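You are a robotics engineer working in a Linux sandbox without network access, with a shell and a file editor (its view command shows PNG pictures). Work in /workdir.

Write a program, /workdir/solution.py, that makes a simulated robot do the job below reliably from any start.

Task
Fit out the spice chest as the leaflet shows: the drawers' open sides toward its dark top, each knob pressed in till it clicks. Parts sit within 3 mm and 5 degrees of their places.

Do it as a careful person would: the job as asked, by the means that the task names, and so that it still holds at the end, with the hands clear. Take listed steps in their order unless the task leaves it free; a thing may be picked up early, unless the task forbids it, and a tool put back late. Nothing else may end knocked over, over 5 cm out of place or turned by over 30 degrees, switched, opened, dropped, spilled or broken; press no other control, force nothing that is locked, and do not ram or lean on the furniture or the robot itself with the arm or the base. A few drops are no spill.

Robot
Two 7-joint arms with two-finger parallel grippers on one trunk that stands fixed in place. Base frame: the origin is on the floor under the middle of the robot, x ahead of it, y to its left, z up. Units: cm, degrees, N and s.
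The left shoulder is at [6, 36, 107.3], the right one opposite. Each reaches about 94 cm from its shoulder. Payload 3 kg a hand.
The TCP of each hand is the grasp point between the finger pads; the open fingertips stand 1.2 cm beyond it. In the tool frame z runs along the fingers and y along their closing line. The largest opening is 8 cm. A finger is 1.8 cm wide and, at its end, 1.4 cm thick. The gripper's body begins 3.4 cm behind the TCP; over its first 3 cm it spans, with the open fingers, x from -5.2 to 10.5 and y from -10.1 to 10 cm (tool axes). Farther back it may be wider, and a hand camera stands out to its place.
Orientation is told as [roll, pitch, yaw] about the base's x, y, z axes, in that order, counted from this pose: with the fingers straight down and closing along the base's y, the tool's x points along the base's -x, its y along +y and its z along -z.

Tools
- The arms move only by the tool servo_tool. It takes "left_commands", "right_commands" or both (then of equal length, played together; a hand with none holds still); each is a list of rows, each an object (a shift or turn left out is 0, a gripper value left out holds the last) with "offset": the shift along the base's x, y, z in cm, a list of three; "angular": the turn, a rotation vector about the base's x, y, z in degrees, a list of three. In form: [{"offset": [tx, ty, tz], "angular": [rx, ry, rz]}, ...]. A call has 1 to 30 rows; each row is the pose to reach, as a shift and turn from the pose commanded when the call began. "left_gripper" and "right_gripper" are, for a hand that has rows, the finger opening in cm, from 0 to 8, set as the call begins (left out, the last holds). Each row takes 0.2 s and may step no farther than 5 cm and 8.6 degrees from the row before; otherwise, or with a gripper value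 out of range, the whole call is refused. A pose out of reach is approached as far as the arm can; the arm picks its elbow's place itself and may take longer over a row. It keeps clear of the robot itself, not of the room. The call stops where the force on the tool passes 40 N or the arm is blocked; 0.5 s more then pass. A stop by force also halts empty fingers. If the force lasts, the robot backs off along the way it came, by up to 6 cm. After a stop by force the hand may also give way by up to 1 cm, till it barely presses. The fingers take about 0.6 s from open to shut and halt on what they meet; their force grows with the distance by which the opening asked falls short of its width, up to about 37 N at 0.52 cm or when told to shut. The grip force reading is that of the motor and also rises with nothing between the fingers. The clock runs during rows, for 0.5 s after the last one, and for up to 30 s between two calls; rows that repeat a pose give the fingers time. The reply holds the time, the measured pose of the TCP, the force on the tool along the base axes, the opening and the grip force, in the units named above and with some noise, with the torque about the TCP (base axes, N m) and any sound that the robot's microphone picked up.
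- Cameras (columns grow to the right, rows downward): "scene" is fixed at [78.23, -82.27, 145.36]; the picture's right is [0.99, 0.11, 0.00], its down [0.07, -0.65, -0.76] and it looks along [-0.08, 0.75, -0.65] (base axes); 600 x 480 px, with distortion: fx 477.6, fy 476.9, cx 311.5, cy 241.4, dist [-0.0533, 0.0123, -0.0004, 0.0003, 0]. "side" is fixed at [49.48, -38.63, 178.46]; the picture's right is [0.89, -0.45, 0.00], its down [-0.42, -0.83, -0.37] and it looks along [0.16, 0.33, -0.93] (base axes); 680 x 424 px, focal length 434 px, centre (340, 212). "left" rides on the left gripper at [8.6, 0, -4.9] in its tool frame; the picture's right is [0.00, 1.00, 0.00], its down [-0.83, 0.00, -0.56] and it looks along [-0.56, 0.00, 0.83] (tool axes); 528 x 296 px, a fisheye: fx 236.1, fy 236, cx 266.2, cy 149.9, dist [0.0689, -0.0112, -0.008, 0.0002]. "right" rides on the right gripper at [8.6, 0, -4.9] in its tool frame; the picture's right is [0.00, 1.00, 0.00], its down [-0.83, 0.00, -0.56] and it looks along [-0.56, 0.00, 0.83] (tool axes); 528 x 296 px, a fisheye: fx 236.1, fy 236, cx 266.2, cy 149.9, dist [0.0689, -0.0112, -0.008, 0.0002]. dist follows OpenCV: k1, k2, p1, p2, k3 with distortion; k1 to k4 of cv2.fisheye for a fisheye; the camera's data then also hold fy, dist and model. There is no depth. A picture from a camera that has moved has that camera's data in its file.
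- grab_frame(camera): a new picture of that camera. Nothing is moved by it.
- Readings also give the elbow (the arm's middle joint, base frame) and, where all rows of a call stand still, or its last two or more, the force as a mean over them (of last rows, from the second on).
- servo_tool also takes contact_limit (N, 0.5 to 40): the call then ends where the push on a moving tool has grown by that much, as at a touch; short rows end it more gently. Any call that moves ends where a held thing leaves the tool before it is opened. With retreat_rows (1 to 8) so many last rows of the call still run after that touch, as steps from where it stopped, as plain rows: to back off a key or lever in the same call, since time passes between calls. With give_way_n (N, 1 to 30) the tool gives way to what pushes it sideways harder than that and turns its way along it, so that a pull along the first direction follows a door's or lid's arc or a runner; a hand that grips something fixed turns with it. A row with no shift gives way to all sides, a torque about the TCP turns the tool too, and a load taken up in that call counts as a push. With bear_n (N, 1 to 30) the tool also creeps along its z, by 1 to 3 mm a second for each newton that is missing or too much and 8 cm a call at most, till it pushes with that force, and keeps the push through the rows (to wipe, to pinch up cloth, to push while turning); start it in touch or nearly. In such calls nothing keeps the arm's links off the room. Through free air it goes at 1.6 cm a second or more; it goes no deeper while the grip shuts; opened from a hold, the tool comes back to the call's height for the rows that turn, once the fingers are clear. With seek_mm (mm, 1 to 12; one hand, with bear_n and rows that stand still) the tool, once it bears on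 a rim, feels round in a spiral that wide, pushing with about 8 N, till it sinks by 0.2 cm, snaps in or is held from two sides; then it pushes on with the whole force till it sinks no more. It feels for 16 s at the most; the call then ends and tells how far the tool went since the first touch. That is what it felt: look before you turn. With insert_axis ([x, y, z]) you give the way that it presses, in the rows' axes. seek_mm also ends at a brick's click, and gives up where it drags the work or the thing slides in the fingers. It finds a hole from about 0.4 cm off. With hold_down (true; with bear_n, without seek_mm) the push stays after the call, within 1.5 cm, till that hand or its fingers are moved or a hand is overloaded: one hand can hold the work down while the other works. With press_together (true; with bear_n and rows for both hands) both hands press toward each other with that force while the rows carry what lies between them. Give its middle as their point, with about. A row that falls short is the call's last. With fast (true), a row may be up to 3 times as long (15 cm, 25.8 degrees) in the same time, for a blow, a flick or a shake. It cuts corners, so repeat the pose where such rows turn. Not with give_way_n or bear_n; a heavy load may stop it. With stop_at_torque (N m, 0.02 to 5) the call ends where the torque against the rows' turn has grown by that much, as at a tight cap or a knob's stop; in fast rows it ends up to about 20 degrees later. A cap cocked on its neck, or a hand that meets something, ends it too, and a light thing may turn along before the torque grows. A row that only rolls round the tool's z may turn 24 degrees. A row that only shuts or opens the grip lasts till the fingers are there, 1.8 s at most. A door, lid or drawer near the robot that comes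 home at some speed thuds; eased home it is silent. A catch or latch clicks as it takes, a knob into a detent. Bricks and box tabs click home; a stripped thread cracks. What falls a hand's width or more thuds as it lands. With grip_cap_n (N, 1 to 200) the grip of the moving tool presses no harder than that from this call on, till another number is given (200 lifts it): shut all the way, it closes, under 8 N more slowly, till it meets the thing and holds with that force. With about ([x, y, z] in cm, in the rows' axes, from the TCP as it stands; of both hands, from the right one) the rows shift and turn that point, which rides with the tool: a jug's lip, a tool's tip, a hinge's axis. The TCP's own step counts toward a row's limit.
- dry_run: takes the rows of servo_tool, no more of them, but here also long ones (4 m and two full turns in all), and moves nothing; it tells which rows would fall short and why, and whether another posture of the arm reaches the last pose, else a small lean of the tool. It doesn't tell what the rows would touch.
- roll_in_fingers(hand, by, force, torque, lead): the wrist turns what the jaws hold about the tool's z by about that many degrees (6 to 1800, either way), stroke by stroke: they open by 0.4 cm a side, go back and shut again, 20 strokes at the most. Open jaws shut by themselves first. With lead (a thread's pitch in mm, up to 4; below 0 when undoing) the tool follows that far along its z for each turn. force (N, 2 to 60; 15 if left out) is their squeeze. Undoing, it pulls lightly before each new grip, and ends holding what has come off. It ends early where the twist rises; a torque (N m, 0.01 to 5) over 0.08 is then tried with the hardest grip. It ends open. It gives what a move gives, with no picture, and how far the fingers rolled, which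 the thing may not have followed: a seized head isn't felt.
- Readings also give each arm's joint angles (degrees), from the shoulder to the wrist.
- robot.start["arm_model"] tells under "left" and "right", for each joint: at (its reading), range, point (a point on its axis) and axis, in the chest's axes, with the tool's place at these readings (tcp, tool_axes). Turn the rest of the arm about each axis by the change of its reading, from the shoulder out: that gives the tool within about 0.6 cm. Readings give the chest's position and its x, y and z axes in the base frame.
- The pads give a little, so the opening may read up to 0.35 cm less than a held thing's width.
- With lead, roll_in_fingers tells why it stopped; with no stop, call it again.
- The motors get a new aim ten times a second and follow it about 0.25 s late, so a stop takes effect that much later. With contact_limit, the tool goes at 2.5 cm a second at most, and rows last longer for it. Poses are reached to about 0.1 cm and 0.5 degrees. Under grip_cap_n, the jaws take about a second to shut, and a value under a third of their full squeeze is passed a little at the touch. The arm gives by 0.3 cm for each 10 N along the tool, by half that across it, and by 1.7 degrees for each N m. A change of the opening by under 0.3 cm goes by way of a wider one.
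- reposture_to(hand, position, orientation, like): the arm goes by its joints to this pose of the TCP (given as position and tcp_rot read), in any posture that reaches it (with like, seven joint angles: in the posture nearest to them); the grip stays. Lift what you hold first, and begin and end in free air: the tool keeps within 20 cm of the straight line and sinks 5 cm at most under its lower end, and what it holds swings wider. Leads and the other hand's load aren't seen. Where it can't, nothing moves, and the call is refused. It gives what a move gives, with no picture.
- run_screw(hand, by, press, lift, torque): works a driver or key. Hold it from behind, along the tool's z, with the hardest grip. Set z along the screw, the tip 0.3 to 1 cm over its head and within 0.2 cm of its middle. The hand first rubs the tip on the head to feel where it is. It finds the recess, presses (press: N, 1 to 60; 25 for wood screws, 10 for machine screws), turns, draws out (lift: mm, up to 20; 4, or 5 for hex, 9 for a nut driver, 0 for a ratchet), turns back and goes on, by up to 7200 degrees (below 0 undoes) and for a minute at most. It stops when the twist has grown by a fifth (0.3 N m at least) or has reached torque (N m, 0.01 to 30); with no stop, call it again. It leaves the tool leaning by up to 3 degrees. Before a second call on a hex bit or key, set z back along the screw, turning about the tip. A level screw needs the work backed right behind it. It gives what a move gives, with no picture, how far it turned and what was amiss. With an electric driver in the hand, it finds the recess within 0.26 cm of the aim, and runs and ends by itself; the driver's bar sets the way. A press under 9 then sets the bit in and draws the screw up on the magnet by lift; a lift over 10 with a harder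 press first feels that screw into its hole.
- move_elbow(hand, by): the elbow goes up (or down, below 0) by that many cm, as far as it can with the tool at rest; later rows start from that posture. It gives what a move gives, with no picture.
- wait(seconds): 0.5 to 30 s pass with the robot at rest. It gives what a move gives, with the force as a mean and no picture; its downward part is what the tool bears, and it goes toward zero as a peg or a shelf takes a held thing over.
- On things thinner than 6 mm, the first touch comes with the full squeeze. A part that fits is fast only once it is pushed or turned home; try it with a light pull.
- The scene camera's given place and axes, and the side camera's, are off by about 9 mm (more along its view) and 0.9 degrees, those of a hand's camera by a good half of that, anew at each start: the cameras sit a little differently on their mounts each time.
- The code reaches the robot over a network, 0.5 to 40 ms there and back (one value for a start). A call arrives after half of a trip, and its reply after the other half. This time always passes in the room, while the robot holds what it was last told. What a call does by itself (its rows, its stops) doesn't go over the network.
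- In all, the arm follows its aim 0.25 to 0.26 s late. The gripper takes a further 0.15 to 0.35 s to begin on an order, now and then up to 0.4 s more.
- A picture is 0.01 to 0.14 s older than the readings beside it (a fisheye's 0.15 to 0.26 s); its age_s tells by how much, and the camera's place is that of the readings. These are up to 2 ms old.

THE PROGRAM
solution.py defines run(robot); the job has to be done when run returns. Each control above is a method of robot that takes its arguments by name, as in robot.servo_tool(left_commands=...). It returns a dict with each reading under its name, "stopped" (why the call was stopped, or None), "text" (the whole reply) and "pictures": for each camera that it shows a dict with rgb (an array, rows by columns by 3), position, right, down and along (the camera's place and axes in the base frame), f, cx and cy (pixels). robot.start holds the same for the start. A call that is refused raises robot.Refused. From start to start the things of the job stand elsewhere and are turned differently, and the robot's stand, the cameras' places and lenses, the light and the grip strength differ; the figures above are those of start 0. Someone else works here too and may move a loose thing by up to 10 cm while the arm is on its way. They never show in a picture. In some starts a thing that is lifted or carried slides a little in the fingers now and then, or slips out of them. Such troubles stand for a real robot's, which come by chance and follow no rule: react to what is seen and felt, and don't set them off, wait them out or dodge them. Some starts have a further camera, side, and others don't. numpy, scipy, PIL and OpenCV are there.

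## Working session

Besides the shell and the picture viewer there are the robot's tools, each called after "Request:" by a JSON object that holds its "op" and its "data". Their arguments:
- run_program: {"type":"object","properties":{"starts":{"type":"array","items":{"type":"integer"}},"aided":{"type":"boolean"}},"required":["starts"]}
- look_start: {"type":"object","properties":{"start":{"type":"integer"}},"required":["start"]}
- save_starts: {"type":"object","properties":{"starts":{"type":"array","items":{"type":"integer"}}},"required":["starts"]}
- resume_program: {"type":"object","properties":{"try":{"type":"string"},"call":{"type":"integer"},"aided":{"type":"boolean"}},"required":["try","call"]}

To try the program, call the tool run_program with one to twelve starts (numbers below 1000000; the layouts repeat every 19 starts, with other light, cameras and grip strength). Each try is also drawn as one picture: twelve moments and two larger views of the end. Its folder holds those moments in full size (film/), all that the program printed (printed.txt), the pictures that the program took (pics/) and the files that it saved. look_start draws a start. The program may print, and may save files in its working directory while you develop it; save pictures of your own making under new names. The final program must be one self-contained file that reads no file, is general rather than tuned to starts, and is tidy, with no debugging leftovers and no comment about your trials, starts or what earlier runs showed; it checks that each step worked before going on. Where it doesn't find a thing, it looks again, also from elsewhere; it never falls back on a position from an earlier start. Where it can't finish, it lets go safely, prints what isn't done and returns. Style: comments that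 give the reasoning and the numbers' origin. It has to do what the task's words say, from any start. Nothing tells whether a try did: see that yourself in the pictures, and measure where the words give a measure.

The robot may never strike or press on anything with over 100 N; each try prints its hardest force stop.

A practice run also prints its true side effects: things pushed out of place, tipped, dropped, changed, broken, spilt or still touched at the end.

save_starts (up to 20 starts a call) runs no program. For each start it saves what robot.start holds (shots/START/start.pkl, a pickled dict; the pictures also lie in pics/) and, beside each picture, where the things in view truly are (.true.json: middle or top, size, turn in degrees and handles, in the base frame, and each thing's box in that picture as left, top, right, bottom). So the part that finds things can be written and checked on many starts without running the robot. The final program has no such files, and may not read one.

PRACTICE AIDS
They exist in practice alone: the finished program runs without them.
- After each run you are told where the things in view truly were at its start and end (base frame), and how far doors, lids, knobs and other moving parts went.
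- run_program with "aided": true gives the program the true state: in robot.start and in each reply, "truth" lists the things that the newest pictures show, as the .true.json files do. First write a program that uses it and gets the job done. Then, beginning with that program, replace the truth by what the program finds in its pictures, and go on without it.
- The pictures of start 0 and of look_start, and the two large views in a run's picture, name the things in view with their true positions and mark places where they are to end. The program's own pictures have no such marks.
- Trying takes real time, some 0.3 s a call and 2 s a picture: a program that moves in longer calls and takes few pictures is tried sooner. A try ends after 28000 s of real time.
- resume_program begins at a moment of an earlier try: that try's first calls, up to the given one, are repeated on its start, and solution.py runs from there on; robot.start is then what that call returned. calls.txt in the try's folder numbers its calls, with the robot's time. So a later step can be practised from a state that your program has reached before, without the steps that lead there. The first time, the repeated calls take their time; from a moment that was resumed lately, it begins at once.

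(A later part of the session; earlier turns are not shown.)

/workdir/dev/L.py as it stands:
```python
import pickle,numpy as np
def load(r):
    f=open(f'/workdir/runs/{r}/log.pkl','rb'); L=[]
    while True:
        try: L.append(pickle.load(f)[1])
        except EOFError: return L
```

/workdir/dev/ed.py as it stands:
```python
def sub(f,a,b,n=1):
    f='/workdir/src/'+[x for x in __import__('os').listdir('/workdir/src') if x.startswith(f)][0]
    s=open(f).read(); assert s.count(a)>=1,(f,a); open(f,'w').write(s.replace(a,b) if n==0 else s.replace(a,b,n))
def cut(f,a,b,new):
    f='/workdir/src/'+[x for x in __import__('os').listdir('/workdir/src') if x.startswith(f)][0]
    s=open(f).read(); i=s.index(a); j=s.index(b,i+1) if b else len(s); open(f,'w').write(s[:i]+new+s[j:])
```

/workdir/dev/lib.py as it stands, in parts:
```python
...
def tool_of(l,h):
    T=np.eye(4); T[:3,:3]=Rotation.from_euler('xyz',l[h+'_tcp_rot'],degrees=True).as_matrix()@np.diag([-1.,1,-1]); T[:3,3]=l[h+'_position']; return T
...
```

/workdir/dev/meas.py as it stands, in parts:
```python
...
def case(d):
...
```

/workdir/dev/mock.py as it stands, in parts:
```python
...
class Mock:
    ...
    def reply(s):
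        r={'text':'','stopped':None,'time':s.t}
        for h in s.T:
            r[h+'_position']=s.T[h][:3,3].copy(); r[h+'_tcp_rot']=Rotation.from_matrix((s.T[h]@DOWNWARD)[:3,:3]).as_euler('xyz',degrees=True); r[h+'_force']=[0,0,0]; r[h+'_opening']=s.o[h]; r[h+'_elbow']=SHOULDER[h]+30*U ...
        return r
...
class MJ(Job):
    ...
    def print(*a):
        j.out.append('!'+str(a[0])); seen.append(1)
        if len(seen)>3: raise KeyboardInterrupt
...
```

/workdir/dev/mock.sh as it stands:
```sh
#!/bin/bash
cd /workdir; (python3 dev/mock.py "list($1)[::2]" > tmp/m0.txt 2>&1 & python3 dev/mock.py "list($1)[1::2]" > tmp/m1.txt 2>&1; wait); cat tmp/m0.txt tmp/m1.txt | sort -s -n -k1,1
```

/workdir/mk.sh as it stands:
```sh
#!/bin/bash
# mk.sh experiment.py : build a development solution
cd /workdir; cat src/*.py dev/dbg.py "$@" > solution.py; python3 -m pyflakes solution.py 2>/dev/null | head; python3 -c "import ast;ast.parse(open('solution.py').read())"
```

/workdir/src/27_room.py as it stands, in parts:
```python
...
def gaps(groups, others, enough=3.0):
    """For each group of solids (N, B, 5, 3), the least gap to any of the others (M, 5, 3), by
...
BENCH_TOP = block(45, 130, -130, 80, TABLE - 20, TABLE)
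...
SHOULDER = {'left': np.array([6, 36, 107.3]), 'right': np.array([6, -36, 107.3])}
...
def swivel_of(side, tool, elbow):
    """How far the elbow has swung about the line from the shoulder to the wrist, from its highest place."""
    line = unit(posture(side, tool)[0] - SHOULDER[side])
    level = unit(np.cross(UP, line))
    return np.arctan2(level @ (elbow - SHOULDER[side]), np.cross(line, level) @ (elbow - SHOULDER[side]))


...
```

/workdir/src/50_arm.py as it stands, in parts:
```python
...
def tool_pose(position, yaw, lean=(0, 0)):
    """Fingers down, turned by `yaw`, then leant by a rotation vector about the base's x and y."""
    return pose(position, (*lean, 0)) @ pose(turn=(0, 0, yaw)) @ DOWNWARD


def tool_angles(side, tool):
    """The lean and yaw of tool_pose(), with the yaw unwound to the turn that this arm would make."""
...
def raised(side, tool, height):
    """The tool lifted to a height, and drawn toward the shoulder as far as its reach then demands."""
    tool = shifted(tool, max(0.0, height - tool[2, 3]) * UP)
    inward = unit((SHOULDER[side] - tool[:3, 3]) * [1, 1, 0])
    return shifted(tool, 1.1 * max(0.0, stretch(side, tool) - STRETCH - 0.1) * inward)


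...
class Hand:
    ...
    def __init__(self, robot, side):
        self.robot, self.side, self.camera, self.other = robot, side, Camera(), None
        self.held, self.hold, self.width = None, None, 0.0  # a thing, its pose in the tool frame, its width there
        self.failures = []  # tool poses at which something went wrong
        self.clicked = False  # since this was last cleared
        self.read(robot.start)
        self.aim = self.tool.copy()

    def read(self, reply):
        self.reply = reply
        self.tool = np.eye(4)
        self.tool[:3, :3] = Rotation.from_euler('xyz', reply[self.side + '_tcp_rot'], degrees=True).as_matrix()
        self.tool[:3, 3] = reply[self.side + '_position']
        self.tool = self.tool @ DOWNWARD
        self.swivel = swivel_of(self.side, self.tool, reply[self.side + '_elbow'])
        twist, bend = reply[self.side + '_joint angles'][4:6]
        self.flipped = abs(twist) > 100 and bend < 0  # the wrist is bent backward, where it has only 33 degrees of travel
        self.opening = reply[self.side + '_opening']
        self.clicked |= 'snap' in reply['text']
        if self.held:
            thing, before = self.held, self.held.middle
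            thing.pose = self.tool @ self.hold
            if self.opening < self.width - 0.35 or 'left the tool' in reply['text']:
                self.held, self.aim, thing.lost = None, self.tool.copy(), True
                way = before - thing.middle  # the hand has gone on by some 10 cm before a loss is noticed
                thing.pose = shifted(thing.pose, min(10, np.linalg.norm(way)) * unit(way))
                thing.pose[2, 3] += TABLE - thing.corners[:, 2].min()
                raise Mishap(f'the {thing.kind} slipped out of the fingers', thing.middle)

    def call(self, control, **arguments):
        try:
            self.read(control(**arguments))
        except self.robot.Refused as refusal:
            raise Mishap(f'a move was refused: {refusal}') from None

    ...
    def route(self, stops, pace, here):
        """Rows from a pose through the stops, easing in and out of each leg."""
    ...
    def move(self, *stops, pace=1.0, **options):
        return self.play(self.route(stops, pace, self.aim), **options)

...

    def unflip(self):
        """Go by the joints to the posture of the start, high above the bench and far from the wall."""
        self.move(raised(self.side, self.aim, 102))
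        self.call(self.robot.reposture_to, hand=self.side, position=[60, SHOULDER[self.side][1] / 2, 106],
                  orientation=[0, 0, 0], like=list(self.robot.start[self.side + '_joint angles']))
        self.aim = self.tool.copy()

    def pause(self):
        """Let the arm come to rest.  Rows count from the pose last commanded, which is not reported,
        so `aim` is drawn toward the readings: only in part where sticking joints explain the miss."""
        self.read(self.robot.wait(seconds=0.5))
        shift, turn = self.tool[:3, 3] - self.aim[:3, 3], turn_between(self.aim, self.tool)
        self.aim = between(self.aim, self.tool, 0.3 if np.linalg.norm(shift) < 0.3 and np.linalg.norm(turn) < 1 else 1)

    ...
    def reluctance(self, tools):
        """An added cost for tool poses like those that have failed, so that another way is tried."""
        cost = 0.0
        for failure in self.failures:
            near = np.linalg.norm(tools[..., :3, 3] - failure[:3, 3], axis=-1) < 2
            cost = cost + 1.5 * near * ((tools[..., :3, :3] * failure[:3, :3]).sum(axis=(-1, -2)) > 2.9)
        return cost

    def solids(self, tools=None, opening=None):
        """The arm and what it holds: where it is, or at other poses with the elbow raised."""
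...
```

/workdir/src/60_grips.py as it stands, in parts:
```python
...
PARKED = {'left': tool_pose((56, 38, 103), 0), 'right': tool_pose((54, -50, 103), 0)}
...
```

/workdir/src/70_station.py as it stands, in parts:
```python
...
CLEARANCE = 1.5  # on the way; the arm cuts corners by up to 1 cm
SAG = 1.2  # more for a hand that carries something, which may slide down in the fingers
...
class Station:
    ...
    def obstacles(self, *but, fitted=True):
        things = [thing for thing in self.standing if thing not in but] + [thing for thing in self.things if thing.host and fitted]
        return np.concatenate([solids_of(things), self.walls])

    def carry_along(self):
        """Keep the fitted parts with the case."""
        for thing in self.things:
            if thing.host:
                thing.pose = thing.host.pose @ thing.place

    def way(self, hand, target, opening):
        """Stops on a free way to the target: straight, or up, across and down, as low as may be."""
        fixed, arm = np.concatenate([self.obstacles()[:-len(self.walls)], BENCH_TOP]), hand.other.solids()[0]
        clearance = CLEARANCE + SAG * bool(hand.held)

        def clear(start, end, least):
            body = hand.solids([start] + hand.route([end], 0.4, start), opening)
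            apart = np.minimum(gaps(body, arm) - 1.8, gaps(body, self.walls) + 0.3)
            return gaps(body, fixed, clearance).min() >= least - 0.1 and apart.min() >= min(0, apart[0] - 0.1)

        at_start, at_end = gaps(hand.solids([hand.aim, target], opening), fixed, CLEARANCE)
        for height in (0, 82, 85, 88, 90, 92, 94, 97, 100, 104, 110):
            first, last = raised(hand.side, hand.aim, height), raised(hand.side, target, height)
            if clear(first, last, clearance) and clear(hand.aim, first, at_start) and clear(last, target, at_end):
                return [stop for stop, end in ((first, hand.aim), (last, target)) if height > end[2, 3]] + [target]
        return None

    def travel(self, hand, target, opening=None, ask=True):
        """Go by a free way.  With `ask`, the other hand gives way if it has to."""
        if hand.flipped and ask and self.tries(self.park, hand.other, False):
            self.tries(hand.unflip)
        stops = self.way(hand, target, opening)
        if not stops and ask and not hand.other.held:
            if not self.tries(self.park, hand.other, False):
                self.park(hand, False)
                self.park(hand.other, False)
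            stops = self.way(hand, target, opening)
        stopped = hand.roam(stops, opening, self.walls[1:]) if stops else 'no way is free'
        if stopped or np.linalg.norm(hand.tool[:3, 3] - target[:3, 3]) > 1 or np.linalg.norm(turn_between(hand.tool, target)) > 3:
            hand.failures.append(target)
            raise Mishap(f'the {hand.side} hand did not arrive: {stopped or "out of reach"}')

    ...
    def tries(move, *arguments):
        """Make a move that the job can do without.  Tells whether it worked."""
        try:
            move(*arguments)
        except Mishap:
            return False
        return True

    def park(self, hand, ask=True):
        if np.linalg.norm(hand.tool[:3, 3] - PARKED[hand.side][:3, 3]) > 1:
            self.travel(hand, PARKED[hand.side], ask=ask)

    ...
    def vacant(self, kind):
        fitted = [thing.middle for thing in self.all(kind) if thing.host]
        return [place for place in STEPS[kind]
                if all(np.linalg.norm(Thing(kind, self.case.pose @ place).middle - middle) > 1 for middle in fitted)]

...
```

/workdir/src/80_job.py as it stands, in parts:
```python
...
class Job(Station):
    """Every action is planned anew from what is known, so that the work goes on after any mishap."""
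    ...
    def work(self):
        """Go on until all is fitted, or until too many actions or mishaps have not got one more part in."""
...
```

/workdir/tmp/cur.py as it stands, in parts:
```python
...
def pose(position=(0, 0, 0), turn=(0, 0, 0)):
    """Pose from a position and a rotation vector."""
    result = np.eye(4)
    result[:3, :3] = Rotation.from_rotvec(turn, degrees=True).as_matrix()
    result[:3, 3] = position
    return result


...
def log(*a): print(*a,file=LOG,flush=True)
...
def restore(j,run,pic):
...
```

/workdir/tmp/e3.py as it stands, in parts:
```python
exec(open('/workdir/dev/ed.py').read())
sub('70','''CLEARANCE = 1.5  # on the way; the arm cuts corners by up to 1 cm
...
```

```bash
cd /workdir; cat > tmp/w.py <<'EOF'
import sys; sys.argv=sys.argv[:1]
__name__='x'; exec(open('/workdir/dev/mock.py').read())
import builtins
for k in (16,7):
  r=Mock(k); j=MJ(r); j.k=k; j.robot=r; j.out=[]
  _way=j.way
  def way(hand,target,opening):
    res=_way(hand,target,opening)
    if res is None and hand.held:
        fixed, arm = np.concatenate([j.obstacles()[:-2], BENCH_TOP]), hand.other.solids()[0]
        builtins.print('noway',hand.side,hand.aim[:3,3],tool_angles(hand.side,hand.aim),'->',target[:3,3],tool_angles(hand.side,target),'other',hand.other.tool[:3,3],'wall',j.walls[1,3,1]-j.walls[1,4,1])
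        for h in (0,85,88,90,92,94,100,110):
            f,l=raised(hand.side,hand.aim,h),raised(hand.side,target,h); o=[]
            for a,b in((hand.aim,f),(f,l),(l,target)):
                body=hand.solids([a]+hand.route([b],.4,a),opening); o.append([gaps(body,x).min() for x in (fixed,arm,j.walls[:1],j.walls[1:])])
            builtins.print(h,np.array(o).round(1).tolist())
        if np.linalg.norm(hand.other.tool[:3,3]-PARKED[hand.other.side][:3,3])<1: raise KeyboardInterrupt
    return res
  j.way=way
  try: j.work()
  except KeyboardInterrupt: pass
EOF
python3 tmp/w.py
```

```text
noway right [ 75.9 -25.2  83.3] [  0.   0. 160.] -> [66.538 -2.801 90.38 ] [  0.  -0. 177.] other [69.375  9.499 97.425] wall 51.699997
0 [[2.3, 3.0, 3.0, 3.0], [-2.4, 0.9, 3.0, 3.0], [1.6, 0.9, 3.0, 3.0]]
85 [[2.3, 3.0, 3.0, 3.0], [-1.5, 0.9, 3.0, 3.0], [1.6, 0.9, 3.0, 3.0]]
88 [[2.3, 3.0, 3.0, 3.0], [0.4, 0.9, 3.0, 3.0], [1.6, 0.9, 3.0, 3.0]]
90 [[2.3, 3.0, 3.0, 3.0], [1.6, 0.9, 3.0, 3.0], [1.6, 0.9, 3.0, 3.0]]
92 [[2.3, 3.0, 3.0, 3.0], [3.0, -0.0, 3.0, 3.0], [1.6, -0.0, 3.0, 3.0]]
94 [[2.3, 3.0, 3.0, 3.0], [3.0, -1.3, 3.0, 3.0], [1.6, -1.3, 3.0, 3.0]]
100 [[2.3, 3.0, 3.0, 3.0], [3.0, -1.2, 3.0, 3.0], [1.6, -1.3, 3.0, 3.0]]
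110 [[2.3, 3.0, 3.0, 3.0], [3.0, -1.9, 3.0, 3.0], [1.6, -1.9, 3.0, 3.0]]
noway left [59.1  34.1  79.25] [ -0.  -0. -59.] -> [66.255 -8.193 86.33 ] [   0.   -0. -153.] other [ 54. -50. 103.] wall 51.699997
0 [[2.5, 3.0, 3.0, 3.0], [-0.7, 3.0, 3.0, 3.0], [1.4, 3.0, 3.0, 3.0]]
85 [[2.5, 3.0, 3.0, 3.0], [-0.3, 3.0, 3.0, 3.0], [1.4, 3.0, 3.0, 3.0]]
88 [[2.5, 3.0, 3.0, 3.0], [1.6, 3.0, 3.0, 3.0], [1.4, 3.0, 3.0, 3.0]]
90 [[2.5, 3.0, 3.0, 3.0], [3.0, 3.0, 3.0, 3.0], [1.4, 3.0, 3.0, 3.0]]
92 [[2.5, 3.0, 3.0, 3.0], [3.0, 3.0, 3.0, 3.0], [1.4, 3.0, 3.0, 3.0]]
94 [[2.5, 3.0, 3.0, 3.0], [3.0, 3.0, 3.0, 3.0], [1.4, 3.0, 3.0, 3.0]]
100 [[2.5, 3.0, 3.0, 3.0], [3.0, 3.0, 3.0, 3.0], [1.4, 3.0, 3.0, 3.0]]
110 [[2.5, 3.0, 3.0, 3.0], [3.0, 3.0, 3.0, 3.0], [1.4, 3.0, 3.0, 3.0]]
noway left [72.9 30.3 83.6] [ -0.  -0. -67.] -> [69.4  -0.   89.98] [  0.  -0. -99.] other [ 66.703 -15.025  97.225] wall 57.699997
0 [[0.7, 3.0, 3.0, 3.0], [-0.7, 3.0, 3.0, 3.0], [2.0, 3.0, 3.0, 3.0]]
85 [[0.7, 3.0, 3.0, 3.0], [-0.5, 3.0, 3.0, 3.0], [2.0, 3.0, 3.0, 3.0]]
88 [[0.7, 3.0, 3.0, 3.0], [0.7, 3.0, 3.0, 3.0], [2.0, 3.0, 3.0, 3.0]]
90 [[0.7, 3.0, 3.0, 3.0], [1.5, 3.0, 3.0, 3.0], [2.0, 3.0, 3.0, 3.0]]
92 [[0.7, 3.0, 3.0, 3.0], [3.0, 1.7, 3.0, 3.0], [2.0, 1.7, 3.0, 3.0]]
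94 [[0.7, 3.0, 3.0, 3.0], [3.0, 1.7, 3.0, 3.0], [2.0, 1.7, 3.0, 3.0]]
100 [[0.7, 3.0, 3.0, 3.0], [3.0, 2.5, 3.0, 3.0], [2.0, 1.7, 3.0, 3.0]]
110 [[0.7, 3.0, 3.0, 3.0], [3.0, 3.0, 3.0, 3.0], [2.0, 1.7, 3.0, 3.0]]
noway right [ 81.4 -27.6  83.3] [ 0. -0. 88.] -> [66.343  5.951 90.38 ] [ 0. -0. -9.] other [76.421 17.074 97.425] wall 57.699997
0 [[2.7, 3.0, 3.0, 3.0], [-1.8, 0.6, 3.0, 3.0], [1.6, 0.6, 3.0, 3.0]]
85 [[2.7, 3.0, 3.0, 3.0], [-1.0, 0.6, 3.0, 3.0], [1.6, 0.6, 3.0, 3.0]]
88 [[2.7, 3.0, 3.0, 3.0], [0.7, 0.6, 3.0, 3.0], [1.6, 0.6, 3.0, 3.0]]
90 [[2.7, 3.0, 3.0, 3.0], [1.6, 0.6, 3.0, 3.0], [1.6, 0.6, 3.0, 3.0]]
92 [[2.7, 3.0, 3.0, 3.0], [3.0, 0.6, 3.0, 3.0], [1.6, 0.6, 3.0, 3.0]]
94 [[2.7, 3.0, 3.0, 3.0], [3.0, 0.6, 3.0, 3.0], [1.6, 0.6, 3.0, 3.0]]
100 [[2.7, 3.0, 3.0, 3.0], [3.0, 1.4, 3.0, 3.0], [1.6, 0.6, 3.0, 3.0]]
110 [[2.7, 3.0, 3.0, 3.0], [3.0, -2.1, 3.0, 3.0], [1.6, -2.1, 3.0, 3.0]]
noway left [54.8  17.7  79.25] [  -0.    0. -171.] -> [73.301 -0.618 86.33 ] [   0.   -0. -159.] other [ 62.379 -17.074  97.225] wall 57.699997
0 [[2.1, 3.0, 3.0, 3.0], [-1.1, 3.0, 3.0, 3.0], [1.4, 3.0, 3.0, 3.0]]
85 [[2.1, 3.0, 3.0, 3.0], [0.5, 3.0, 3.0, 3.0], [1.4, 3.0, 3.0, 3.0]]
88 [[2.1, 3.0, 3.0, 3.0], [1.9, 3.0, 3.0, 3.0], [1.4, 3.0, 3.0, 3.0]]
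90 [[2.1, 3.0, 3.0, 3.0], [3.0, 3.0, 3.0, 3.0], [1.4, 3.0, 3.0, 3.0]]
92 [[2.1, 3.0, 3.0, 3.0], [3.0, 3.0, 3.0, 3.0], [1.4, 3.0, 3.0, 3.0]]
94 [[2.1, 3.0, 3.0, 3.0], [3.0, 3.0, 3.0, 3.0], [1.4, 3.0, 3.0, 3.0]]
100 [[2.1, 3.0, 3.0, 3.0], [3.0, 3.0, 3.0, 3.0], [1.4, 3.0, 3.0, 3.0]]
110 [[2.1, 3.0, 3.0, 3.0], [3.0, 3.0, 3.0, 3.0], [1.4, 3.0, 3.0, 3.0]]
noway left [54.8  17.7  79.25] [  -0.    0. -171.] -> [73.301 -0.618 86.33 ] [   0.   -0. -159.] other [ 54. -50. 103.] wall 57.699997
0 [[2.1, 3.0, 3.0, 3.0], [-1.1, 3.0, 3.0, 3.0], [1.4, 3.0, 3.0, 3.0]]
85 [[2.1, 3.0, 3.0, 3.0], [0.5, 3.0, 3.0, 3.0], [1.4, 3.0, 3.0, 3.0]]
88 [[2.1, 3.0, 3.0, 3.0], [1.9, 3.0, 3.0, 3.0], [1.4, 3.0, 3.0, 3.0]]
90 [[2.1, 3.0, 3.0, 3.0], [3.0, 3.0, 3.0, 3.0], [1.4, 3.0, 3.0, 3.0]]
92 [[2.1, 3.0, 3.0, 3.0], [3.0, 3.0, 3.0, 3.0], [1.4, 3.0, 3.0, 3.0]]
94 [[2.1, 3.0, 3.0, 3.0], [3.0, 3.0, 3.0, 3.0], [1.4, 3.0, 3.0, 3.0]]
100 [[2.1, 3.0, 3.0, 3.0], [3.0, 3.0, 3.0, 3.0], [1.4, 3.0, 3.0, 3.0]]
110 [[2.1, 3.0, 3.0, 3.0], [3.0, 3.0, 3.0, 3.0], [1.4, 3.0, 3.0, 3.0]]
```

```bash
cd /workdir; cat > tmp/e4.py <<'EOF'
exec(open('/workdir/dev/ed.py').read())
sub('70','''        clearance = CLEARANCE + SAG * bool(hand.held)
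''','')
sub('70','''gaps(body, fixed, clearance).min() >= least''','''gaps(body, fixed).min() >= least''')
sub('70','''        at_start, at_end = gaps(hand.solids([hand.aim, target], opening), fixed, CLEARANCE)
        for height in (0, 82, 85, 88, 90, 92, 94, 97, 100, 104, 110):
''','''        at_start, at_end = np.minimum(CLEARANCE, gaps(hand.solids([hand.aim, target], opening), fixed))
        for sag, height in itertools.product((SAG, 0) if hand.held else (0,), (0, 82, 85, 88, 90, 92, 94, 97, 100, 104, 110)):
''')
sub('70','clear(first, last, clearance)','clear(first, last, CLEARANCE + sag)')
EOF
python3 tmp/e4.py; dev/mock.sh "range(19)"
```

```text
0 OK cpu23 t480 n240 Rsd >[70,-42] Lsd >[62,40] Rc ~case[-12,0] Lls8° Lus Ld Ld Rsd Rsd Lsd Rsd Rwd Lk Lk Lk8° Lk8° Lk15° 
1 OK cpu24 t425 n213 Lc ~case[-5,0] Lus ~rest[-1,0] Lls Lus Ld Ld Rsd Rsd Rsd Rsd12°sk10(4.7) Rwd8° Lk nw Lk nw Lk nw Lk nw Rk15°(3.7) 
2 OK cpu14 t449 n227 Rwd >[62,-22] Lc ~case[-4,0] Lus ~rest[-4,1] Lls Lus Ld Ld Rsd Rsd Rsd Rsd Rwd8° Lk Lk Lk Lk Lk15° 
3 OK cpu15 t501 n240 Rsd >[78,-38] Rk23°(5.6) >[68,20] Lc8° ~case[-11,-12] Lus ~rest[-3,1] Lls4°sk4 Lus Ld Ld Rsd Rsdx Rsd15° Rsd15° Rwd8° Lk Lk Lk Lk Lk15° 
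4 OK cpu14 t428 n210 Lus ~rest[-5,1] Lls Lus ~rest[1,0] Lus Ld Ld Rsd Rsd Rsd8° Rsd15°x Rwd Lk Lk Lk Lk Lk8° 
5 OK cpu14 t454 n226 Rk22°(4.1) >[60,-34] Lc ~case[-3,-1] Lus ~rest[-2,0] Lls Lus Ld Ld Rsd Rsd Rsd8° Rsd15°x Rwd8° Rk Lk Lk Lk Lk8° 
6 OK cpu15 t486 n240 Rk >[66,-34] nw Lk >[70,42] nw Lc ~case[-7,0] Lls Lus Ld Ld Rsd Rsd Rsdx Rsd15°x Lwd8° Rk Lk nw Lk nw Lk Lk15° 
7 OK cpu12 t406 n205 Lc ~case[-4,-2] Lus ~rest[-3,0] Lls8° Lus Ld Ld Lsd Rsd Rsd Rsd15°x(3.4) Rwd Lk nw Lk Lk Lk Lk37°(6.3) 
8 OK cpu14 t456 n231 Lus ~rest[-3,0] Lls Lus Ld Ld Rsd Rsd Rsd Rsd15°x Rwd Lk Lk Lk Rk Rc(5.0) ~case[-1,-12] Lk38°(7.6) 
9 OK cpu16 t486 n232 Rsd >[62,-36] Rsd >[72,-44] Lc ~case[-4,-3] Lls Lus Ld Ld Rsd Rsd Rsdx Rsdx Rwd9°sk5 Lk Lk Lk Lk Rk15° 
10 OK cpu11 t450 n219 Rwd >[66,-44] Lc ~case[-5,0] Lls Lus Ld Ld Rsd Rsd Rsd Rsd31°sk10(7.7) >[80,-22] Rsd8° Rwd Lk nw Lk nw Lk Lk Lk23°(3.7) 
11 OK cpu17 t467 n236 Lk8° >[60,46] nw Lus ~rest[-5,0] Lls Lus ~rest[1,0] Lus Ld Ld Rsd Rsd Rsd8° Rsdx Rwd Lk Lk Lk Lk Rc(3.2) ~case[0,-7] Lk 
12 OK cpu14 t472 n229 Rk23°(4.6) >[60,-26] Lc ~case[-4,-2] Lus ~rest[-1,1] Lls8° Lus Ld Ld Lsd Rsd Rsd15°x Rsd22°(3.4) >[80,-24] Rsd Rwd8° Rk nw Lk nw Lk Lk Lk23°(3.3) 
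13 OK cpu13 t457 n220 Rwd >[62,-30] Lc ~case[-5,0] Lls8° Lus Ld Ld Lsd Rsd Rsd Rsd25°sk10(7.2) Rwd Lk nw Lk Lk8° Lk8° Rk15° 
14 OK cpu15 t407 n206 Lus ~rest[-3,0] Lls8° Lus Ld Ld Rsd Rsd Rsd15°(3.9) Rsd30°x(8.5) Rwd Lk nw Lk Lk Lk Lk23°(4.7) 
15 OK cpu17 t522 n256 Lk >[70,42] nw Rk30°(8.4) >[64,-46] nw Rk >[78,-36] nw Lc ~case[-7,0] Lus ~rest[-2,2] Lls8° Lus Ld Ld Rsd Lsd Rsd Rsd8° Rwd8° Lk Rk nw Rk Lk8° nw Lk23°(3.1) 
16 OK cpu13 t452 n235 Rsd >[80,-48] nw Lk >[72,34] nw Rc ~case[-10,1] Lus ~rest[-1,1] Lls8° Lus Ld Ld Rsd Rsd Rsd Rsd15° Rwd Lk nw Lk Lk8° nw Lk15°(3.7) Lk45°(9.6) 
17 OK cpu16 t505 n249 Lk23°(4.3) >[76,42] nw Rk8° >[76,-44] nw Lc ~case[-6,0] Lus ~rest[-4,0] Lls Lus Ld Ld Rsd Rsd Rsd Rsd15°x Rwd8° Lk Lk Lk Rk Lk 
18 OK cpu12 t451 n216 Rwd >[62,-24] Rsd >[66,-40] Lc ~case[-9,-11] Lls Lus Ld Ld8° Rsd Rsd Rsd7° Rsd8°x nw Rwd Lk nw Lk Lk Lk8° Lk23°(3.1) 
```

```bash
cd /workdir; grep -n -E "^#(7[7-9][0-9]) |MISHAP|^>>" runs/020_start71/log.txt | sed -n '/#77[0-9] /,$p' | head -44 | cut -c1-200; sed -n 785,795p runs/020_start71/calls.txt | cut -c1-160
```

```text
868:#770 1178.2 r n15 {'gripper': 8.0} [ 66.89 -25.34  96.46] [ 11.1 -20.2  89.5] F [-0.5  0.7  0.6] o 7.96 
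869:#771 1179.7 r n5  [ 70.95 -17.65  94.59] [  0.  -30.  119.9] F [0.4 0.5 1. ] o 7.96 
871:#773 pic 134 left
872:#775 pic 135 right
875:#776 1183.5 l n1  [63.82 -6.05 84.65] [  0.  -45.4  -2.6] F [ 0.4 -0.1 -0.9] o 1.78 
876:#778 1185.3 l n1  [63.7  -5.97 84.52] [  0.  -45.4  -2.5] F [-0.4  0.1  0.1] o 1.78 
877:#780 1189.3 l n11 {'t_limit': 2.5} [63.65 -5.84 83.57] [  0.  -45.4  -2.5] F [-1.   0.1  0.7] o 1.78 ["stopped in row 11 (left hand): the force on the tool changed by as much as was asked; the com
879:#781 1191.4 l n6 {'t_limit': 8} [63.67 -5.84 83.45] [  0.  -45.4  -2.6] F [1.  0.  0.7] o 1.78 ['heard: snap', "stopped in row 6 (left hand): the force on the tool changed by as much as was asked;
881:#782 1192.5 l n1 {'gripper': 3.3} [63.67 -5.83 83.44] [  0.  -45.4  -2.6] F [-0.1 -0.1  0.2] o 3.29 
882:#783 1193.8 l n4  [63.67 -5.86 86.42] [ -0.1 -45.4  -2.6] F [-0.4 -0.3 -0.7] o 3.29 
883:#784 1195.0 l n1 {'gripper': 0.0} [63.68 -5.86 86.42] [ -0.1 -45.4  -2.5] F [1.2 0.5 0.3] o 0.0 
884:#785 1195.7 l n1  [63.46 -5.69 87.63] [  0.  -45.4  -2.6] F [ 0.7  0.4 -0.6] o 0.0 
885:#786 1197.6 l n7 {'t_limit': 6} [63.47 -5.78 85.55] [  0.  -45.4  -2.6] F [-0.1  0.8  0.2] o 0.0 
886:#787 1200.1 l n11 {'t_limit': 8} [63.48 -5.76 85.2 ] [  0.  -45.4  -2.6] F [-0.3  0.5 -0.1] o 0.0 ["stopped in row 10 (left hand): the force on the tool changed by as much as was asked; the comman
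887:#788 1200.8 l n1  [63.46 -5.64 89.08] [  0.  -45.4  -2.6] F [ 0.6  0.1 -0.2] o 0.0 
889:>> advance knob
890:>> grasp left knob@[83.3 38.9 75.5] cost 0.4 w 1.8 at [83.27 38.92 76.75] [  0.  -0. -96.]
891:#789 1203.9 l n15 {'gripper': 3.3} [69.77  8.83 87.21] [ 16.6 -26.6 -36.8] F [0.7 0.4 0.2] o 3.31 ['left hand out of reach, approached as far as the arm can: row 7 (row 7: joint 5, 6 at its end (1
892:#790 1204.8 l n13  [70.18 10.35 87.07] [ 17.1 -25.2 -39.5] F [-0.2 -0.7  0.1] o 3.31 ['left hand out of reach, approached as far as the arm can: row 2 (row 2: joint 5, 6 at its end (1 is at the sh
893:!! MISHAP grasp the left hand did not arrive: out of reach None
894:>> advance knob
895:>> grasp left knob@[83.3 38.9 75.5] cost 0.4 w 1.8 at [83.27 38.92 76.75] [  0.  -0. -96.]
896:#791 1207.0 l n13 {'gripper': 3.3} [70.55 11.61 86.79] [ 17.5 -24.1 -42. ] F [ 0.3  0.4 -0.1] o 3.31 ['left hand out of reach, approached as far as the arm can: row 2 (row 2: joint 5, 6 at its end
897:!! MISHAP grasp the left hand did not arrive: out of reach None
898:>> advance knob
899:>> grasp left knob@[83.3 38.9 75.5] cost 0.4 w 1.8 at [83.27 38.92 76.75] [  0.  -0. -96.]
900:#792 1209.0 l n12 {'gripper': 3.3} [70.74 12.31 86.68] [ 17.8 -23.6 -43.4] F [ 0.2 -0.3 -0.6] o 3.31 ['left hand out of reach, approached as far as the arm can: row 1 (row 1: joint 5, 6 at its end
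901:!! MISHAP grasp the left hand did not arrive: out of reach None
902:>> advance knob
903:>> grasp left knob@[83.3 38.9 75.5] cost 0.4 w 1.8 at [83.27 38.92 76.75] [  0.  -0. -96.]
904:#793 1210.9 l n12 {'gripper': 3.3} [70.91 13.15 86.45] [ 18.3 -22.7 -45.1] F [-0.3  0.7  0.3] o 3.31 ['left hand out of reach, approached as far as the arm can: row 1 (row 1: joint 5, 6 at its end
905:!! MISHAP grasp the left hand did not arrive: out of reach None
906:>> advance knob
907:>> grasp left knob@[83.3 38.9 75.5] cost 0.4 w 1.8 at [83.27 38.92 76.75] [  0.  -0. -96.]
908:#794 1213.0 l n12 {'gripper': 3.3} [71.06 13.74 86.42] [ 18.2 -22.1 -46.3] F [-0.4  0.1 -0.9] o 3.31 ['left hand out of reach, approached as far as the arm can: row 1 (row 1: joint 5, 6 at its end
909:!! MISHAP grasp the left hand did not arrive: out of reach None
910:>> advance knob
911:>> grasp left knob@[83.3 38.9 75.5] cost 0.4 w 1.8 at [83.27 38.92 76.75] [  0.  -0. -96.]
912:#795 1215.0 l n12 {'gripper': 3.3} [71.21 14.42 86.3 ] [ 18.7 -22.  -47.5] F [ 0.2 -0.4 -0.1] o 3.31 ['left hand out of reach, approached as far as the arm can: row 1 (row 1: joint 5, 6 at its end
913:!! MISHAP grasp the left hand did not arrive: out of reach None
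914:>> advance knob
915:>> grasp left knob@[83.3 38.9 75.5] cost 0.4 w 1.8 at [83.27 38.92 76.75] [  0.  -0. -96.]
916:#796 1217.0 l n12 {'gripper': 3.3} [71.44 15.03 86.13] [ 18.6 -21.2 -48.9] F [0.3 0.4 0.5] o 3.31 ['left hand out of reach, approached as far as the arm can: row 1 (row 1: joint 5, 6 at its end (1
917:!! MISHAP grasp the left hand did not arrive: out of reach None
785 1195.7 s servo_tool
786 1197.6 s servo_tool
787 1200.1 s servo_tool
788 1200.8 s servo_tool
789 1203.9 s servo_tool
790 1204.8 s servo_tool
791 1207.0 s servo_tool
792 1209.0 s servo_tool
793 1210.9 s servo_tool
794 1213.0 s servo_tool
795 1215.0 s servo_tool
```

```bash
cd /workdir; cat > tmp/r.py <<'EOF'
def prepare(j):
    restore(j,'020_start71',135)
    h=j.hands[0]; k=h.held; h.held=None
    pl=min(j.vacant('knob'),key=lambda p:np.linalg.norm((j.case.pose@p-k.pose)[:2,3])); k.host,k.place,k.home=j.case,pl,True; j.carry_along()
    log('flipped',h.flipped,j.hands[0].reply['left_joint angles'])
    SPY.start=dict(SPY.start); SPY.start['left_joint angles']=[10.0, -5.3, 7.4, 134.9, 0.9, 50.3, 16.8]
EOF
./mk.sh tmp/r.py
```

```text
(no output)
```

Request:
{"op": "resume_program", "data": {"try": "020_start71", "call": 792}}

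```text
start 71: the program ran to its end; ended at 1258 s after 25 calls; force stops 2, the hardest at 47 N; side effects: chest drawer2 on the floor; picture: runs/021_start71/film.png
truly, at the start (base frame, cm): spice chest case middle [69.3, -3.1, 78.1], turned 88.0 degrees; one-groove shelf middle [87.4, 25.7, 78.2], turned -86.0 degrees; two-groove shelf middle [81.5, 25.3, 78.2], turned -86.0 degrees; divider middle [75.3, 28.2, 78.2], turned -86.0 degrees; divider middle [75.7, 21.6, 78.2], turned -86.0 degrees; wide drawer middle [70.7, -20.4, 77.5], turned 164.0 degrees; small drawer middle [67.4, -30.5, 77.5], turned 73.0 degrees; small drawer middle [86.1, -7.7, 77.5], turned -21.0 degrees; small drawer middle [77.2, -41.5, 77.5], turned 66.0 degrees; small drawer middle [95.8, -29.6, 77.5], turned 115.0 degrees; drawer knob middle [76.4, 43.4, 75.5], turned -154.0 degrees; drawer knob middle [61.1, 9.9, 75.5], turned -80.0 degrees; drawer knob middle [56.1, 17.2, 75.5], turned 102.0 degrees; drawer knob middle [74.0, 15.2, 75.5], turned 32.0 degrees; drawer knob middle [83.3, 38.9, 75.5], turned 22.0 degrees; knob rack middle [63.0, 25.5, 74.9], turned -90.0 degrees
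truly, at the end (base frame, cm): spice chest case middle [68.8, -9.7, 78.1], turned 87.0 degrees; one-groove shelf middle [71.6, -9.8, 78.1], turned 87.0 degrees; two-groove shelf middle [66.1, -9.6, 78.1], turned -93.0 degrees; divider middle [62.7, -2.9, 82.3], turned -99.0 degrees; divider middle [63.4, -9.4, 78.1], turned -3.0 degrees; wide drawer middle [66.1, -48.0, 77.5], turned -45.0 degrees; small drawer middle [69.0, -5.8, 78.1], turned 87.0 degrees; small drawer middle [-18.0, -128.4, 2.2], turned -5.0 degrees; small drawer middle [68.6, -13.3, 78.1], turned 87.0 degrees; small drawer middle [95.8, -29.6, 77.5], turned 115.0 degrees; drawer knob middle [76.4, 43.4, 75.5], turned -154.0 degrees; drawer knob middle [61.1, 9.9, 75.5], turned -80.0 degrees; drawer knob middle [56.1, 17.2, 75.5], turned 102.0 degrees; drawer knob middle [74.0, 15.2, 75.5], turned 32.0 degrees; drawer knob middle [83.3, 38.9, 75.5], turned 22.0 degrees; knob rack middle [63.0, 25.5, 74.9], turned -90.0 degrees
Trouble: the right hand did not arrive: out of reach.
Trouble: the right hand did not arrive: out of reach.
Trouble: the right hand did not arrive: out of reach.
Trouble: the right hand did not arrive: out of reach.
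Trouble: the right hand did not arrive: out of reach.
Trouble: the right hand did not arrive: out of reach.
Trouble: the right hand did not arrive: out of reach.
Trouble: the right hand did not arrive: out of reach.
Not fitted: knob, knob, knob, knob.
```

```bash
cd /workdir; cut -c1-330 runs/021_start71/log.txt | head -40; tail -30 runs/021_start71/calls.txt | head -8
```

```text
flipped False [-4.6, 81.3, 7.1, 22.1, -18.1, 79.0, -105.1]
>> advance knob
>> grasp right knob@[61.1 10.  75.5] cost 0.4 w 1.8 at [61.06  9.99 76.75] [ -0.   0. 132.]
#1 1221.8 r n13 {'gripper': 3.3} [62.57  5.32 84.73] [  0.2  -5.  125. ] F [-1.   0.4  0.6] o 3.36 ['right hand out of reach, approached as far as the arm can: row 12 (row 12: joint 1 at its end (1 is at the shoulder); short by 3.4 cm and 5.0 degrees)']
#2 1222.7 r n0 {'by': 20} [62.59  5.27 84.74] [  0.2  -5.  125. ] F [ 0.5 -0.4  0. ] o 3.36 ['right hand out of reach, approached as far as the arm can: row 1']
!! MISHAP grasp the right hand did not arrive: out of reach None
>> advance knob
>> grasp right knob@[61.1 10.  75.5] cost 0.4 w 1.8 at [61.06  9.99 76.75] [ -0.   0. 132.]
#3 1224.8 r n3 {'gripper': 3.3} [62.57  5.25 84.71] [  0.2  -5.  125. ] F [-0.6  0.4  0.2] o 3.36 ['right hand out of reach, approached as far as the arm can: row 1 (row 1: joint 1 at its end (1 is at the shoulder); short by 1.2 cm and 2.0 degrees)']
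#4 1225.7 r n0 {'by': 20} [62.57  5.26 84.72] [  0.2  -5.  125. ] F [-0.8 -0.1 -0.5] o 3.36 ['right hand out of reach, approached as far as the arm can: row 1']
!! MISHAP grasp the right hand did not arrive: out of reach None
>> advance knob
>> grasp right knob@[61.1 10.  75.5] cost 0.4 w 1.8 at [61.06  9.99 76.75] [ -0.   0. 132.]
#5 1227.9 r n3 {'gripper': 3.3} [62.57  5.26 84.71] [  0.2  -5.  125. ] F [ 0.  -0.1 -0.1] o 3.36 ['right hand out of reach, approached as far as the arm can: row 1 (row 1: joint 1 at its end (1 is at the shoulder); short by 1.3 cm and 2.0 degrees)']
#6 1228.8 r n0 {'by': 20} [62.57  5.26 84.71] [  0.2  -5.  125. ] F [-0.3  0.3 -0.3] o 3.36 ['right hand out of reach, approached as far as the arm can: row 1']
!! MISHAP grasp the right hand did not arrive: out of reach None
>> advance knob
>> grasp right knob@[61.1 10.  75.5] cost 0.4 w 1.8 at [61.06  9.99 76.75] [ -0.   0. 132.]
#7 1231.0 r n3 {'gripper': 3.3} [62.57  5.26 84.71] [  0.2  -5.  125. ] F [-0.6  0.2  0.2] o 3.36 ['right hand out of reach, approached as far as the arm can: row 1 (row 1: joint 1 at its end (1 is at the shoulder); short by 1.2 cm and 2.0 degrees)']
#8 1231.9 r n0 {'by': 20} [62.57  5.26 84.71] [  0.2  -5.  125. ] F [ 0.6 -0.3 -0.4] o 3.36 ['right hand out of reach, approached as far as the arm can: row 1']
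!! MISHAP grasp the right hand did not arrive: out of reach None
>> advance knob
>> grasp right knob@[61.1 10.  75.5] cost 0.4 w 1.8 at [61.06  9.99 76.75] [ -0.   0. 132.]
#9 1234.2 r n3 {'gripper': 3.3} [62.63  5.34 84.73] [  0.   -4.5 125. ] F [-0.5  0.1 -0.2] o 3.36 ['right hand out of reach, approached as far as the arm can: row 1 (row 1: joint 1 at its end (1 is at the shoulder); short by 1.3 cm and 2.0 degrees)']
#10 1235.1 r n0 {'by': 20} [62.63  5.33 84.74] [  0.   -4.5 125. ] F [ 0.2 -0.2  0. ] o 3.36 ['right hand out of reach, approached as far as the arm can: row 1']
!! MISHAP grasp the right hand did not arrive: out of reach None
>> advance knob
>> grasp right knob@[61.1 10.  75.5] cost 0.4 w 1.8 at [61.06  9.99 76.75] [ -0.   0. 132.]
#11 1237.3 r n3 {'gripper': 3.3} [62.63  5.33 84.74] [  0.   -4.5 125. ] F [ 0.5  0.5 -0.4] o 3.36 ['right hand out of reach, approached as far as the arm can: row 1 (row 1: joint 1 at its end (1 is at the shoulder); short by 1.2 cm and 2.0 degrees)']
#12 1238.1 r n0 {'by': 20} [62.63  5.34 84.74] [  0.   -4.5 125. ] F [-0.7 -0.3 -0.4] o 3.36 ['right hand out of reach, approached as far as the arm can: row 1']
!! MISHAP grasp the right hand did not arrive: out of reach None
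>> advance knob
>> grasp right knob@[61.1 10.  75.5] cost 0.4 w 1.8 at [61.06  9.99 76.75] [ -0.   0. 132.]
#13 1240.2 r n3 {'gripper': 3.3} [62.55  5.4  84.63] [ -0.1  -4.5 125. ] F [0.1 0.1 0. ] o 3.36 ['right hand out of reach, approached as far as the arm can: row 1 (row 1: joint 1 at its end (1 is at the shoulder); short by 1.2 cm and 2.0 degrees)']
#14 1241.1 r n0 {'by': 20} [62.6   5.36 84.61] [  0.   -4.5 125. ] F [0.7 0.6 0.2] o 3.36 ['right hand out of reach, approached as far as the arm can: row 1']
!! MISHAP grasp the right hand did not arrive: out of reach None
>> advance knob
>> grasp right knob@[61.1 10.  75.5] cost 0.4 w 1.8 at [61.06  9.99 76.75] [ -0.   0. 132.]
#15 1243.2 r n3 {'gripper': 3.3} [62.61  5.35 84.6 ] [  0.   -4.5 125. ] F [-0.9  1.4 -0.4] o 3.36 ['right hand out of reach, approached as far as the arm can: row 1 (row 1: joint 1 at its end (1 is at the shoulder); short by 1.2 cm and 2.0 degrees)']
#16 1244.0 r n0 {'by': 20} [62.61  5.35 84.6 ] [  0.   -4.5 125. ] F [ 0.3 -0.3 -0.2] o 3.36 ['right hand out of reach, approached as far as the arm can: row 1']
788 1206.2 s servo_tool
789 1210.9 s servo_tool
790 1213.0 s servo_tool
791 1215.1 s servo_tool
792 1217.1 s servo_tool
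793 1221.8 s servo_tool
794 1222.7 s move_elbow
795 1224.8 s servo_tool
```

```bash
cd /workdir; grep -h -o "joint [0-9, ]* at its end" runs/0{14,15,16,17,18,19,20}_*/log.txt | sort | uniq -c; grep -l "joint 1 at its end" runs/*/log.txt; python3 - <<'EOF'
exec(open('/workdir/dev/lib.py').read()); exec(open('/workdir/dev/L.py').read())
st=pickle.load(open('/workdir/shots/0/start.pkl','rb'))
for s in ('left','right'):
    m=st['arm_model'][s]
    for j in (m['joints'] if 'joints' in m else m): print(s,j)
    print({k:v for k,v in m.items() if k!='joints'})
rows=[]
for r in sorted(glob.glob('/workdir/runs/020_*')+glob.glob('/workdir/runs/017_*')):
    r=os.path.basename(r)
    for p in load(r):
        if 'side' not in p: continue
        for s in ('left','right'):
            rd=p['read']; T=tool_of(rd,s); rows.append([s=='left',*rd[s+'_joint angles'],np.degrees(swivel_of(s,T,np.array(rd[s+'_elbow']))),*T[:3,3],int(r[:3])])
R=np.array(rows)
for l in (1,0):
    print(np.percentile(R[(R[:,0]==l)&(R[:,-1]==20),1:9],[0,1,50,99,100],axis=0).round())
EOF
```

```text
     11 joint 5, 6 at its end
runs/021_start71/log.txt
left at
left range
left point
left axis
left slides
left tcp
left tool_axes
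{'at': [10.02, -5.29, 7.42, 134.95, 0.89, 50.31, 16.85], 'range': [[-164.0, 164.0], [-99.0, 99.0], [-164.0, 164.0], [6.0, 174.0], [-164.0, 164.0], [-33.0, 179.0], [-209.0, 119.0]], 'point': [[6.0, 36.0, 0.0], [6.0, 36.0, 0.0], [3.13, 36.51, 31.47], [10.97, 34.04, 32.22], [44.25, 23.83, 14.04], [44.25, 23.83, 14.04], [52.67, 21.28, 3.34]], 'axis': [[0.0, 0.0, -1.0], [0.174, 0.9848, 0.0], [0.0908, -0.016, -0.9957], [0.2992, 0.9541, 0.0119], [-0.7364, 0.2229, 0.6388], [0.2897, 0.9571, 0.0], [0.0001, 0.0, 1.0]], 'slides': [False, False, False, False, False, False, False], 'tcp': [52.67, 21.28, -6.66], 'tool_axes': [[-1.0, -0.0001, 0.0001], [-0.0001, 1.0, 0.0], [-0.0001, 0.0, -1.0]]}
right at
right range
right point
right axis
right slides
right tcp
right tool_axes
{'at': [7.92, -18.96, 8.3, 139.95, 3.14, 58.85, 14.14], 'range': [[-164.0, 164.0], [-99.0, 99.0], [-164.0, 164.0], [6.0, 174.0], [-164.0, 164.0], [-33.0, 179.0], [-209.0, 119.0]], 'point': [[6.0, -36.0, 0.0], [6.0, -36.0, 0.0], [-4.17, -37.41, 29.89], [3.31, -35.17, 32.54], [39.2, -25.66, 19.73], [39.2, -25.66, 19.73], [47.74, -23.51, 9.03]], 'axis': [[0.0, 0.0, 1.0], [-0.1377, 0.9905, 0.0], [-0.3218, -0.0447, 0.9458], [-0.2715, 0.9613, -0.0469], [0.8299, 0.2091, -0.5172], [-0.2444, 0.9697, 0.0], [0.0001, 0.0, -1.0]], 'slides': [False, False, False, False, False, False, False], 'tcp': [47.74, -23.51, -0.97], 'tool_axes': [[-1.0, 0.0, -0.0001], [0.0, 1.0, 0.0], [0.0001, 0.0, -1.0]]}
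[[ -22.   -7.  -45.   36.  -81.  -32. -187.  -24.]
 [ -16.   -6.  -44.   41.  -27.    4. -174.  -14.]
 [  19.   38.   -0.   91.    1.   54.  -62.    1.]
 [  52.   68.   22.  134.   56.   90.   85.   18.]
 [  82.   82.   26.  139.  125.   93.  113.   32.]]
[[ -38.   -7.  -43.   23.  -64.  -31. -196. -170.]
 [ -37.   -6.  -36.   41.  -25.   13. -185.  -19.]
 [   7.   34.    0.   96.    4.   54.  -74.   -1.]
 [  45.   68.   28.  132.   62.   89.   84.   18.]
 [  62.   82.   32.  135.   63.   90.  103.   26.]]
```

```bash
cd /workdir; cat > tmp/e5.py <<'EOF'
exec(open('/workdir/dev/ed.py').read())
sub('50','''        twist, bend = reply[self.side + '_joint angles'][4:6]
        self.flipped = abs(twist) > 100 and bend < 0  # the wrist is bent backward, where it has only 33 degrees of travel
''','''        twist, bend = reply[self.side + '_joint angles'][4:6]
        # A wrist that has flipped over is bent backward, where it has only 33 degrees of travel.
        self.cramped |= abs(twist) > 100 and bend < 0 or 'at its end' in reply['text']
''')
sub('50','''        self.clicked = False  # since this was last cleared
''','''        self.clicked = False  # since this was last cleared
        self.cramped = False  # the arm has got into a posture in which its joints run out of travel
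''')
cut('50','    def unflip(self','    def pause(','''    def uncramp(self):
        """Go by the joints to the posture of the start, high above the bench and far from the wall."""
        self.move(raised(self.side, self.aim, 102))
        self.call(self.robot.reposture_to, hand=self.side, position=[60, SHOULDER[self.side][1] / 2, 106],
                  orientation=[0, 0, 0], like=list(self.robot.start[self.side + '_joint angles']))
        self.aim, self.cramped = self.tool.copy(), False

''')
sub('70','''        if hand.flipped and ask and self.tries(self.park, hand.other, False):
            self.tries(hand.unflip)
''','''        if hand.cramped and ask:
            self.tries(self.park, hand.other, False)
            self.tries(hand.uncramp)
''')
sub('50','''        """An added cost for tool poses like those that have failed, so that another way is tried."""
        cost = 0.0
        for failure in self.failures:
            near = np.linalg.norm(tools[..., :3, 3] - failure[:3, 3], axis=-1) < 2
            cost = cost + 1.5 * near''','''        """An added cost for tool poses at or under those that have failed, so that another way is tried."""
        cost = 0.0
        for failure in self.failures:
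            near = np.linalg.norm((tools[..., :3, 3] - failure[:3, 3]) * [1, 1, 0.15], axis=-1) < 2.5
            cost = cost + 2 * near''')
EOF
python3 tmp/e5.py; cat > tmp/r.py <<'EOF'
def work(j):
    for t in j.things: t.pose=pose((70,0,0))
    j.park(j.hands[1]); 
    for h,sg in zip(j.hands,(1,-1)):
        for pos,rot,like in (([63.5,-5.6*sg,92],[0,-45,-2.6*sg],[45,40,0,90,150,-20,100]),([84,38*sg,90],[0,-31,90*sg],[0,60,0,50,160,-15,0]),([66,10*sg,95],[0,0,0],[-150,-30,160,100,0,60,0])):
            try: h.call(SPY.reposture_to,hand=h.side,position=pos,orientation=rot,like=like)
            except Mishap as m: log('refused',m); continue
            h.aim=h.tool.copy(); log('joints',h.reply[h.side+'_joint angles'],h.cramped)
            for _ in range(2):
                ok=j.tries(j.travel,h,tool_pose((80,38*sg,92),-96*sg),3.3); log('travel',ok,h.reply[h.side+'_joint angles'],h.cramped)
                if ok: break
        j.park(h)
Job.work=work
EOF
./mk.sh tmp/r.py
```

```text
(no output)
```

Request:
{"op": "run_program", "data": {"starts": [0]}}

```text
start 0: the program ran to its end; ended at 84 s after 36 calls; force stops 0; side effects: none; picture: runs/022_start0/film.png
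truly, at the start (base frame, cm): spice chest case middle [80.1, -10.1, 78.1], turned 95.0 degrees; one-groove shelf middle [82.4, 23.2, 78.2], turned -90.0 degrees; two-groove shelf middle [76.4, 23.1, 78.2], turned -90.0 degrees; divider middle [70.4, 26.4, 78.2], turned -90.0 degrees; divider middle [70.4, 19.8, 78.2], turned -90.0 degrees; wide drawer middle [59.5, -34.0, 77.5], turned 73.0 degrees; small drawer middle [61.0, -18.3, 77.5], turned 1.0 degrees; small drawer middle [82.4, -45.1, 77.5], turned -171.0 degrees; small drawer middle [59.9, -1.0, 77.5], turned 84.0 degrees; small drawer middle [77.2, -29.3, 77.5], turned 60.0 degrees; drawer knob middle [77.7, 6.0, 75.5], turned -40.0 degrees; drawer knob middle [85.4, 34.2, 75.5], turned -104.0 degrees; drawer knob middle [57.3, 21.3, 75.5], turned -143.0 degrees; drawer knob middle [70.8, 5.1, 75.5], turned 107.0 degrees; drawer knob middle [85.6, 11.9, 75.5], turned 97.0 degrees; knob rack middle [63.0, 20.5, 74.9], turned -90.0 degrees
truly, at the end (base frame, cm): spice chest case middle [83.9, -13.9, 78.1], turned 92.0 degrees; one-groove shelf middle [82.4, 23.2, 78.2], turned -90.0 degrees; two-groove shelf middle [76.4, 23.1, 78.2], turned -90.0 degrees; divider middle [70.4, 26.4, 78.2], turned -90.0 degrees; divider middle [70.4, 19.8, 78.2], turned -90.0 degrees; wide drawer middle [59.5, -34.0, 77.5], turned 73.0 degrees; small drawer middle [61.0, -18.3, 77.5], turned 1.0 degrees; small drawer middle [82.4, -45.1, 77.5], turned -171.0 degrees; small drawer middle [59.9, -1.0, 77.5], turned 84.0 degrees; small drawer middle [77.2, -29.3, 77.5], turned 60.0 degrees; drawer knob middle [77.7, 6.0, 75.5], turned -40.0 degrees; drawer knob middle [85.4, 34.2, 75.5], turned -104.0 degrees; drawer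 knob middle [57.3, 21.3, 75.5], turned -143.0 degrees; drawer knob middle [70.8, 5.1, 75.5], turned 107.0 degrees; drawer knob middle [85.6, 11.9, 75.5], turned 97.0 degrees; knob rack middle [63.0, 20.5, 74.9], turned -90.0 degrees
Not fitted: wide drawer, small drawer, small drawer, small drawer, small drawer, lower shelf, upper shelf, divider, divider, knob, knob, knob, knob, knob.
```

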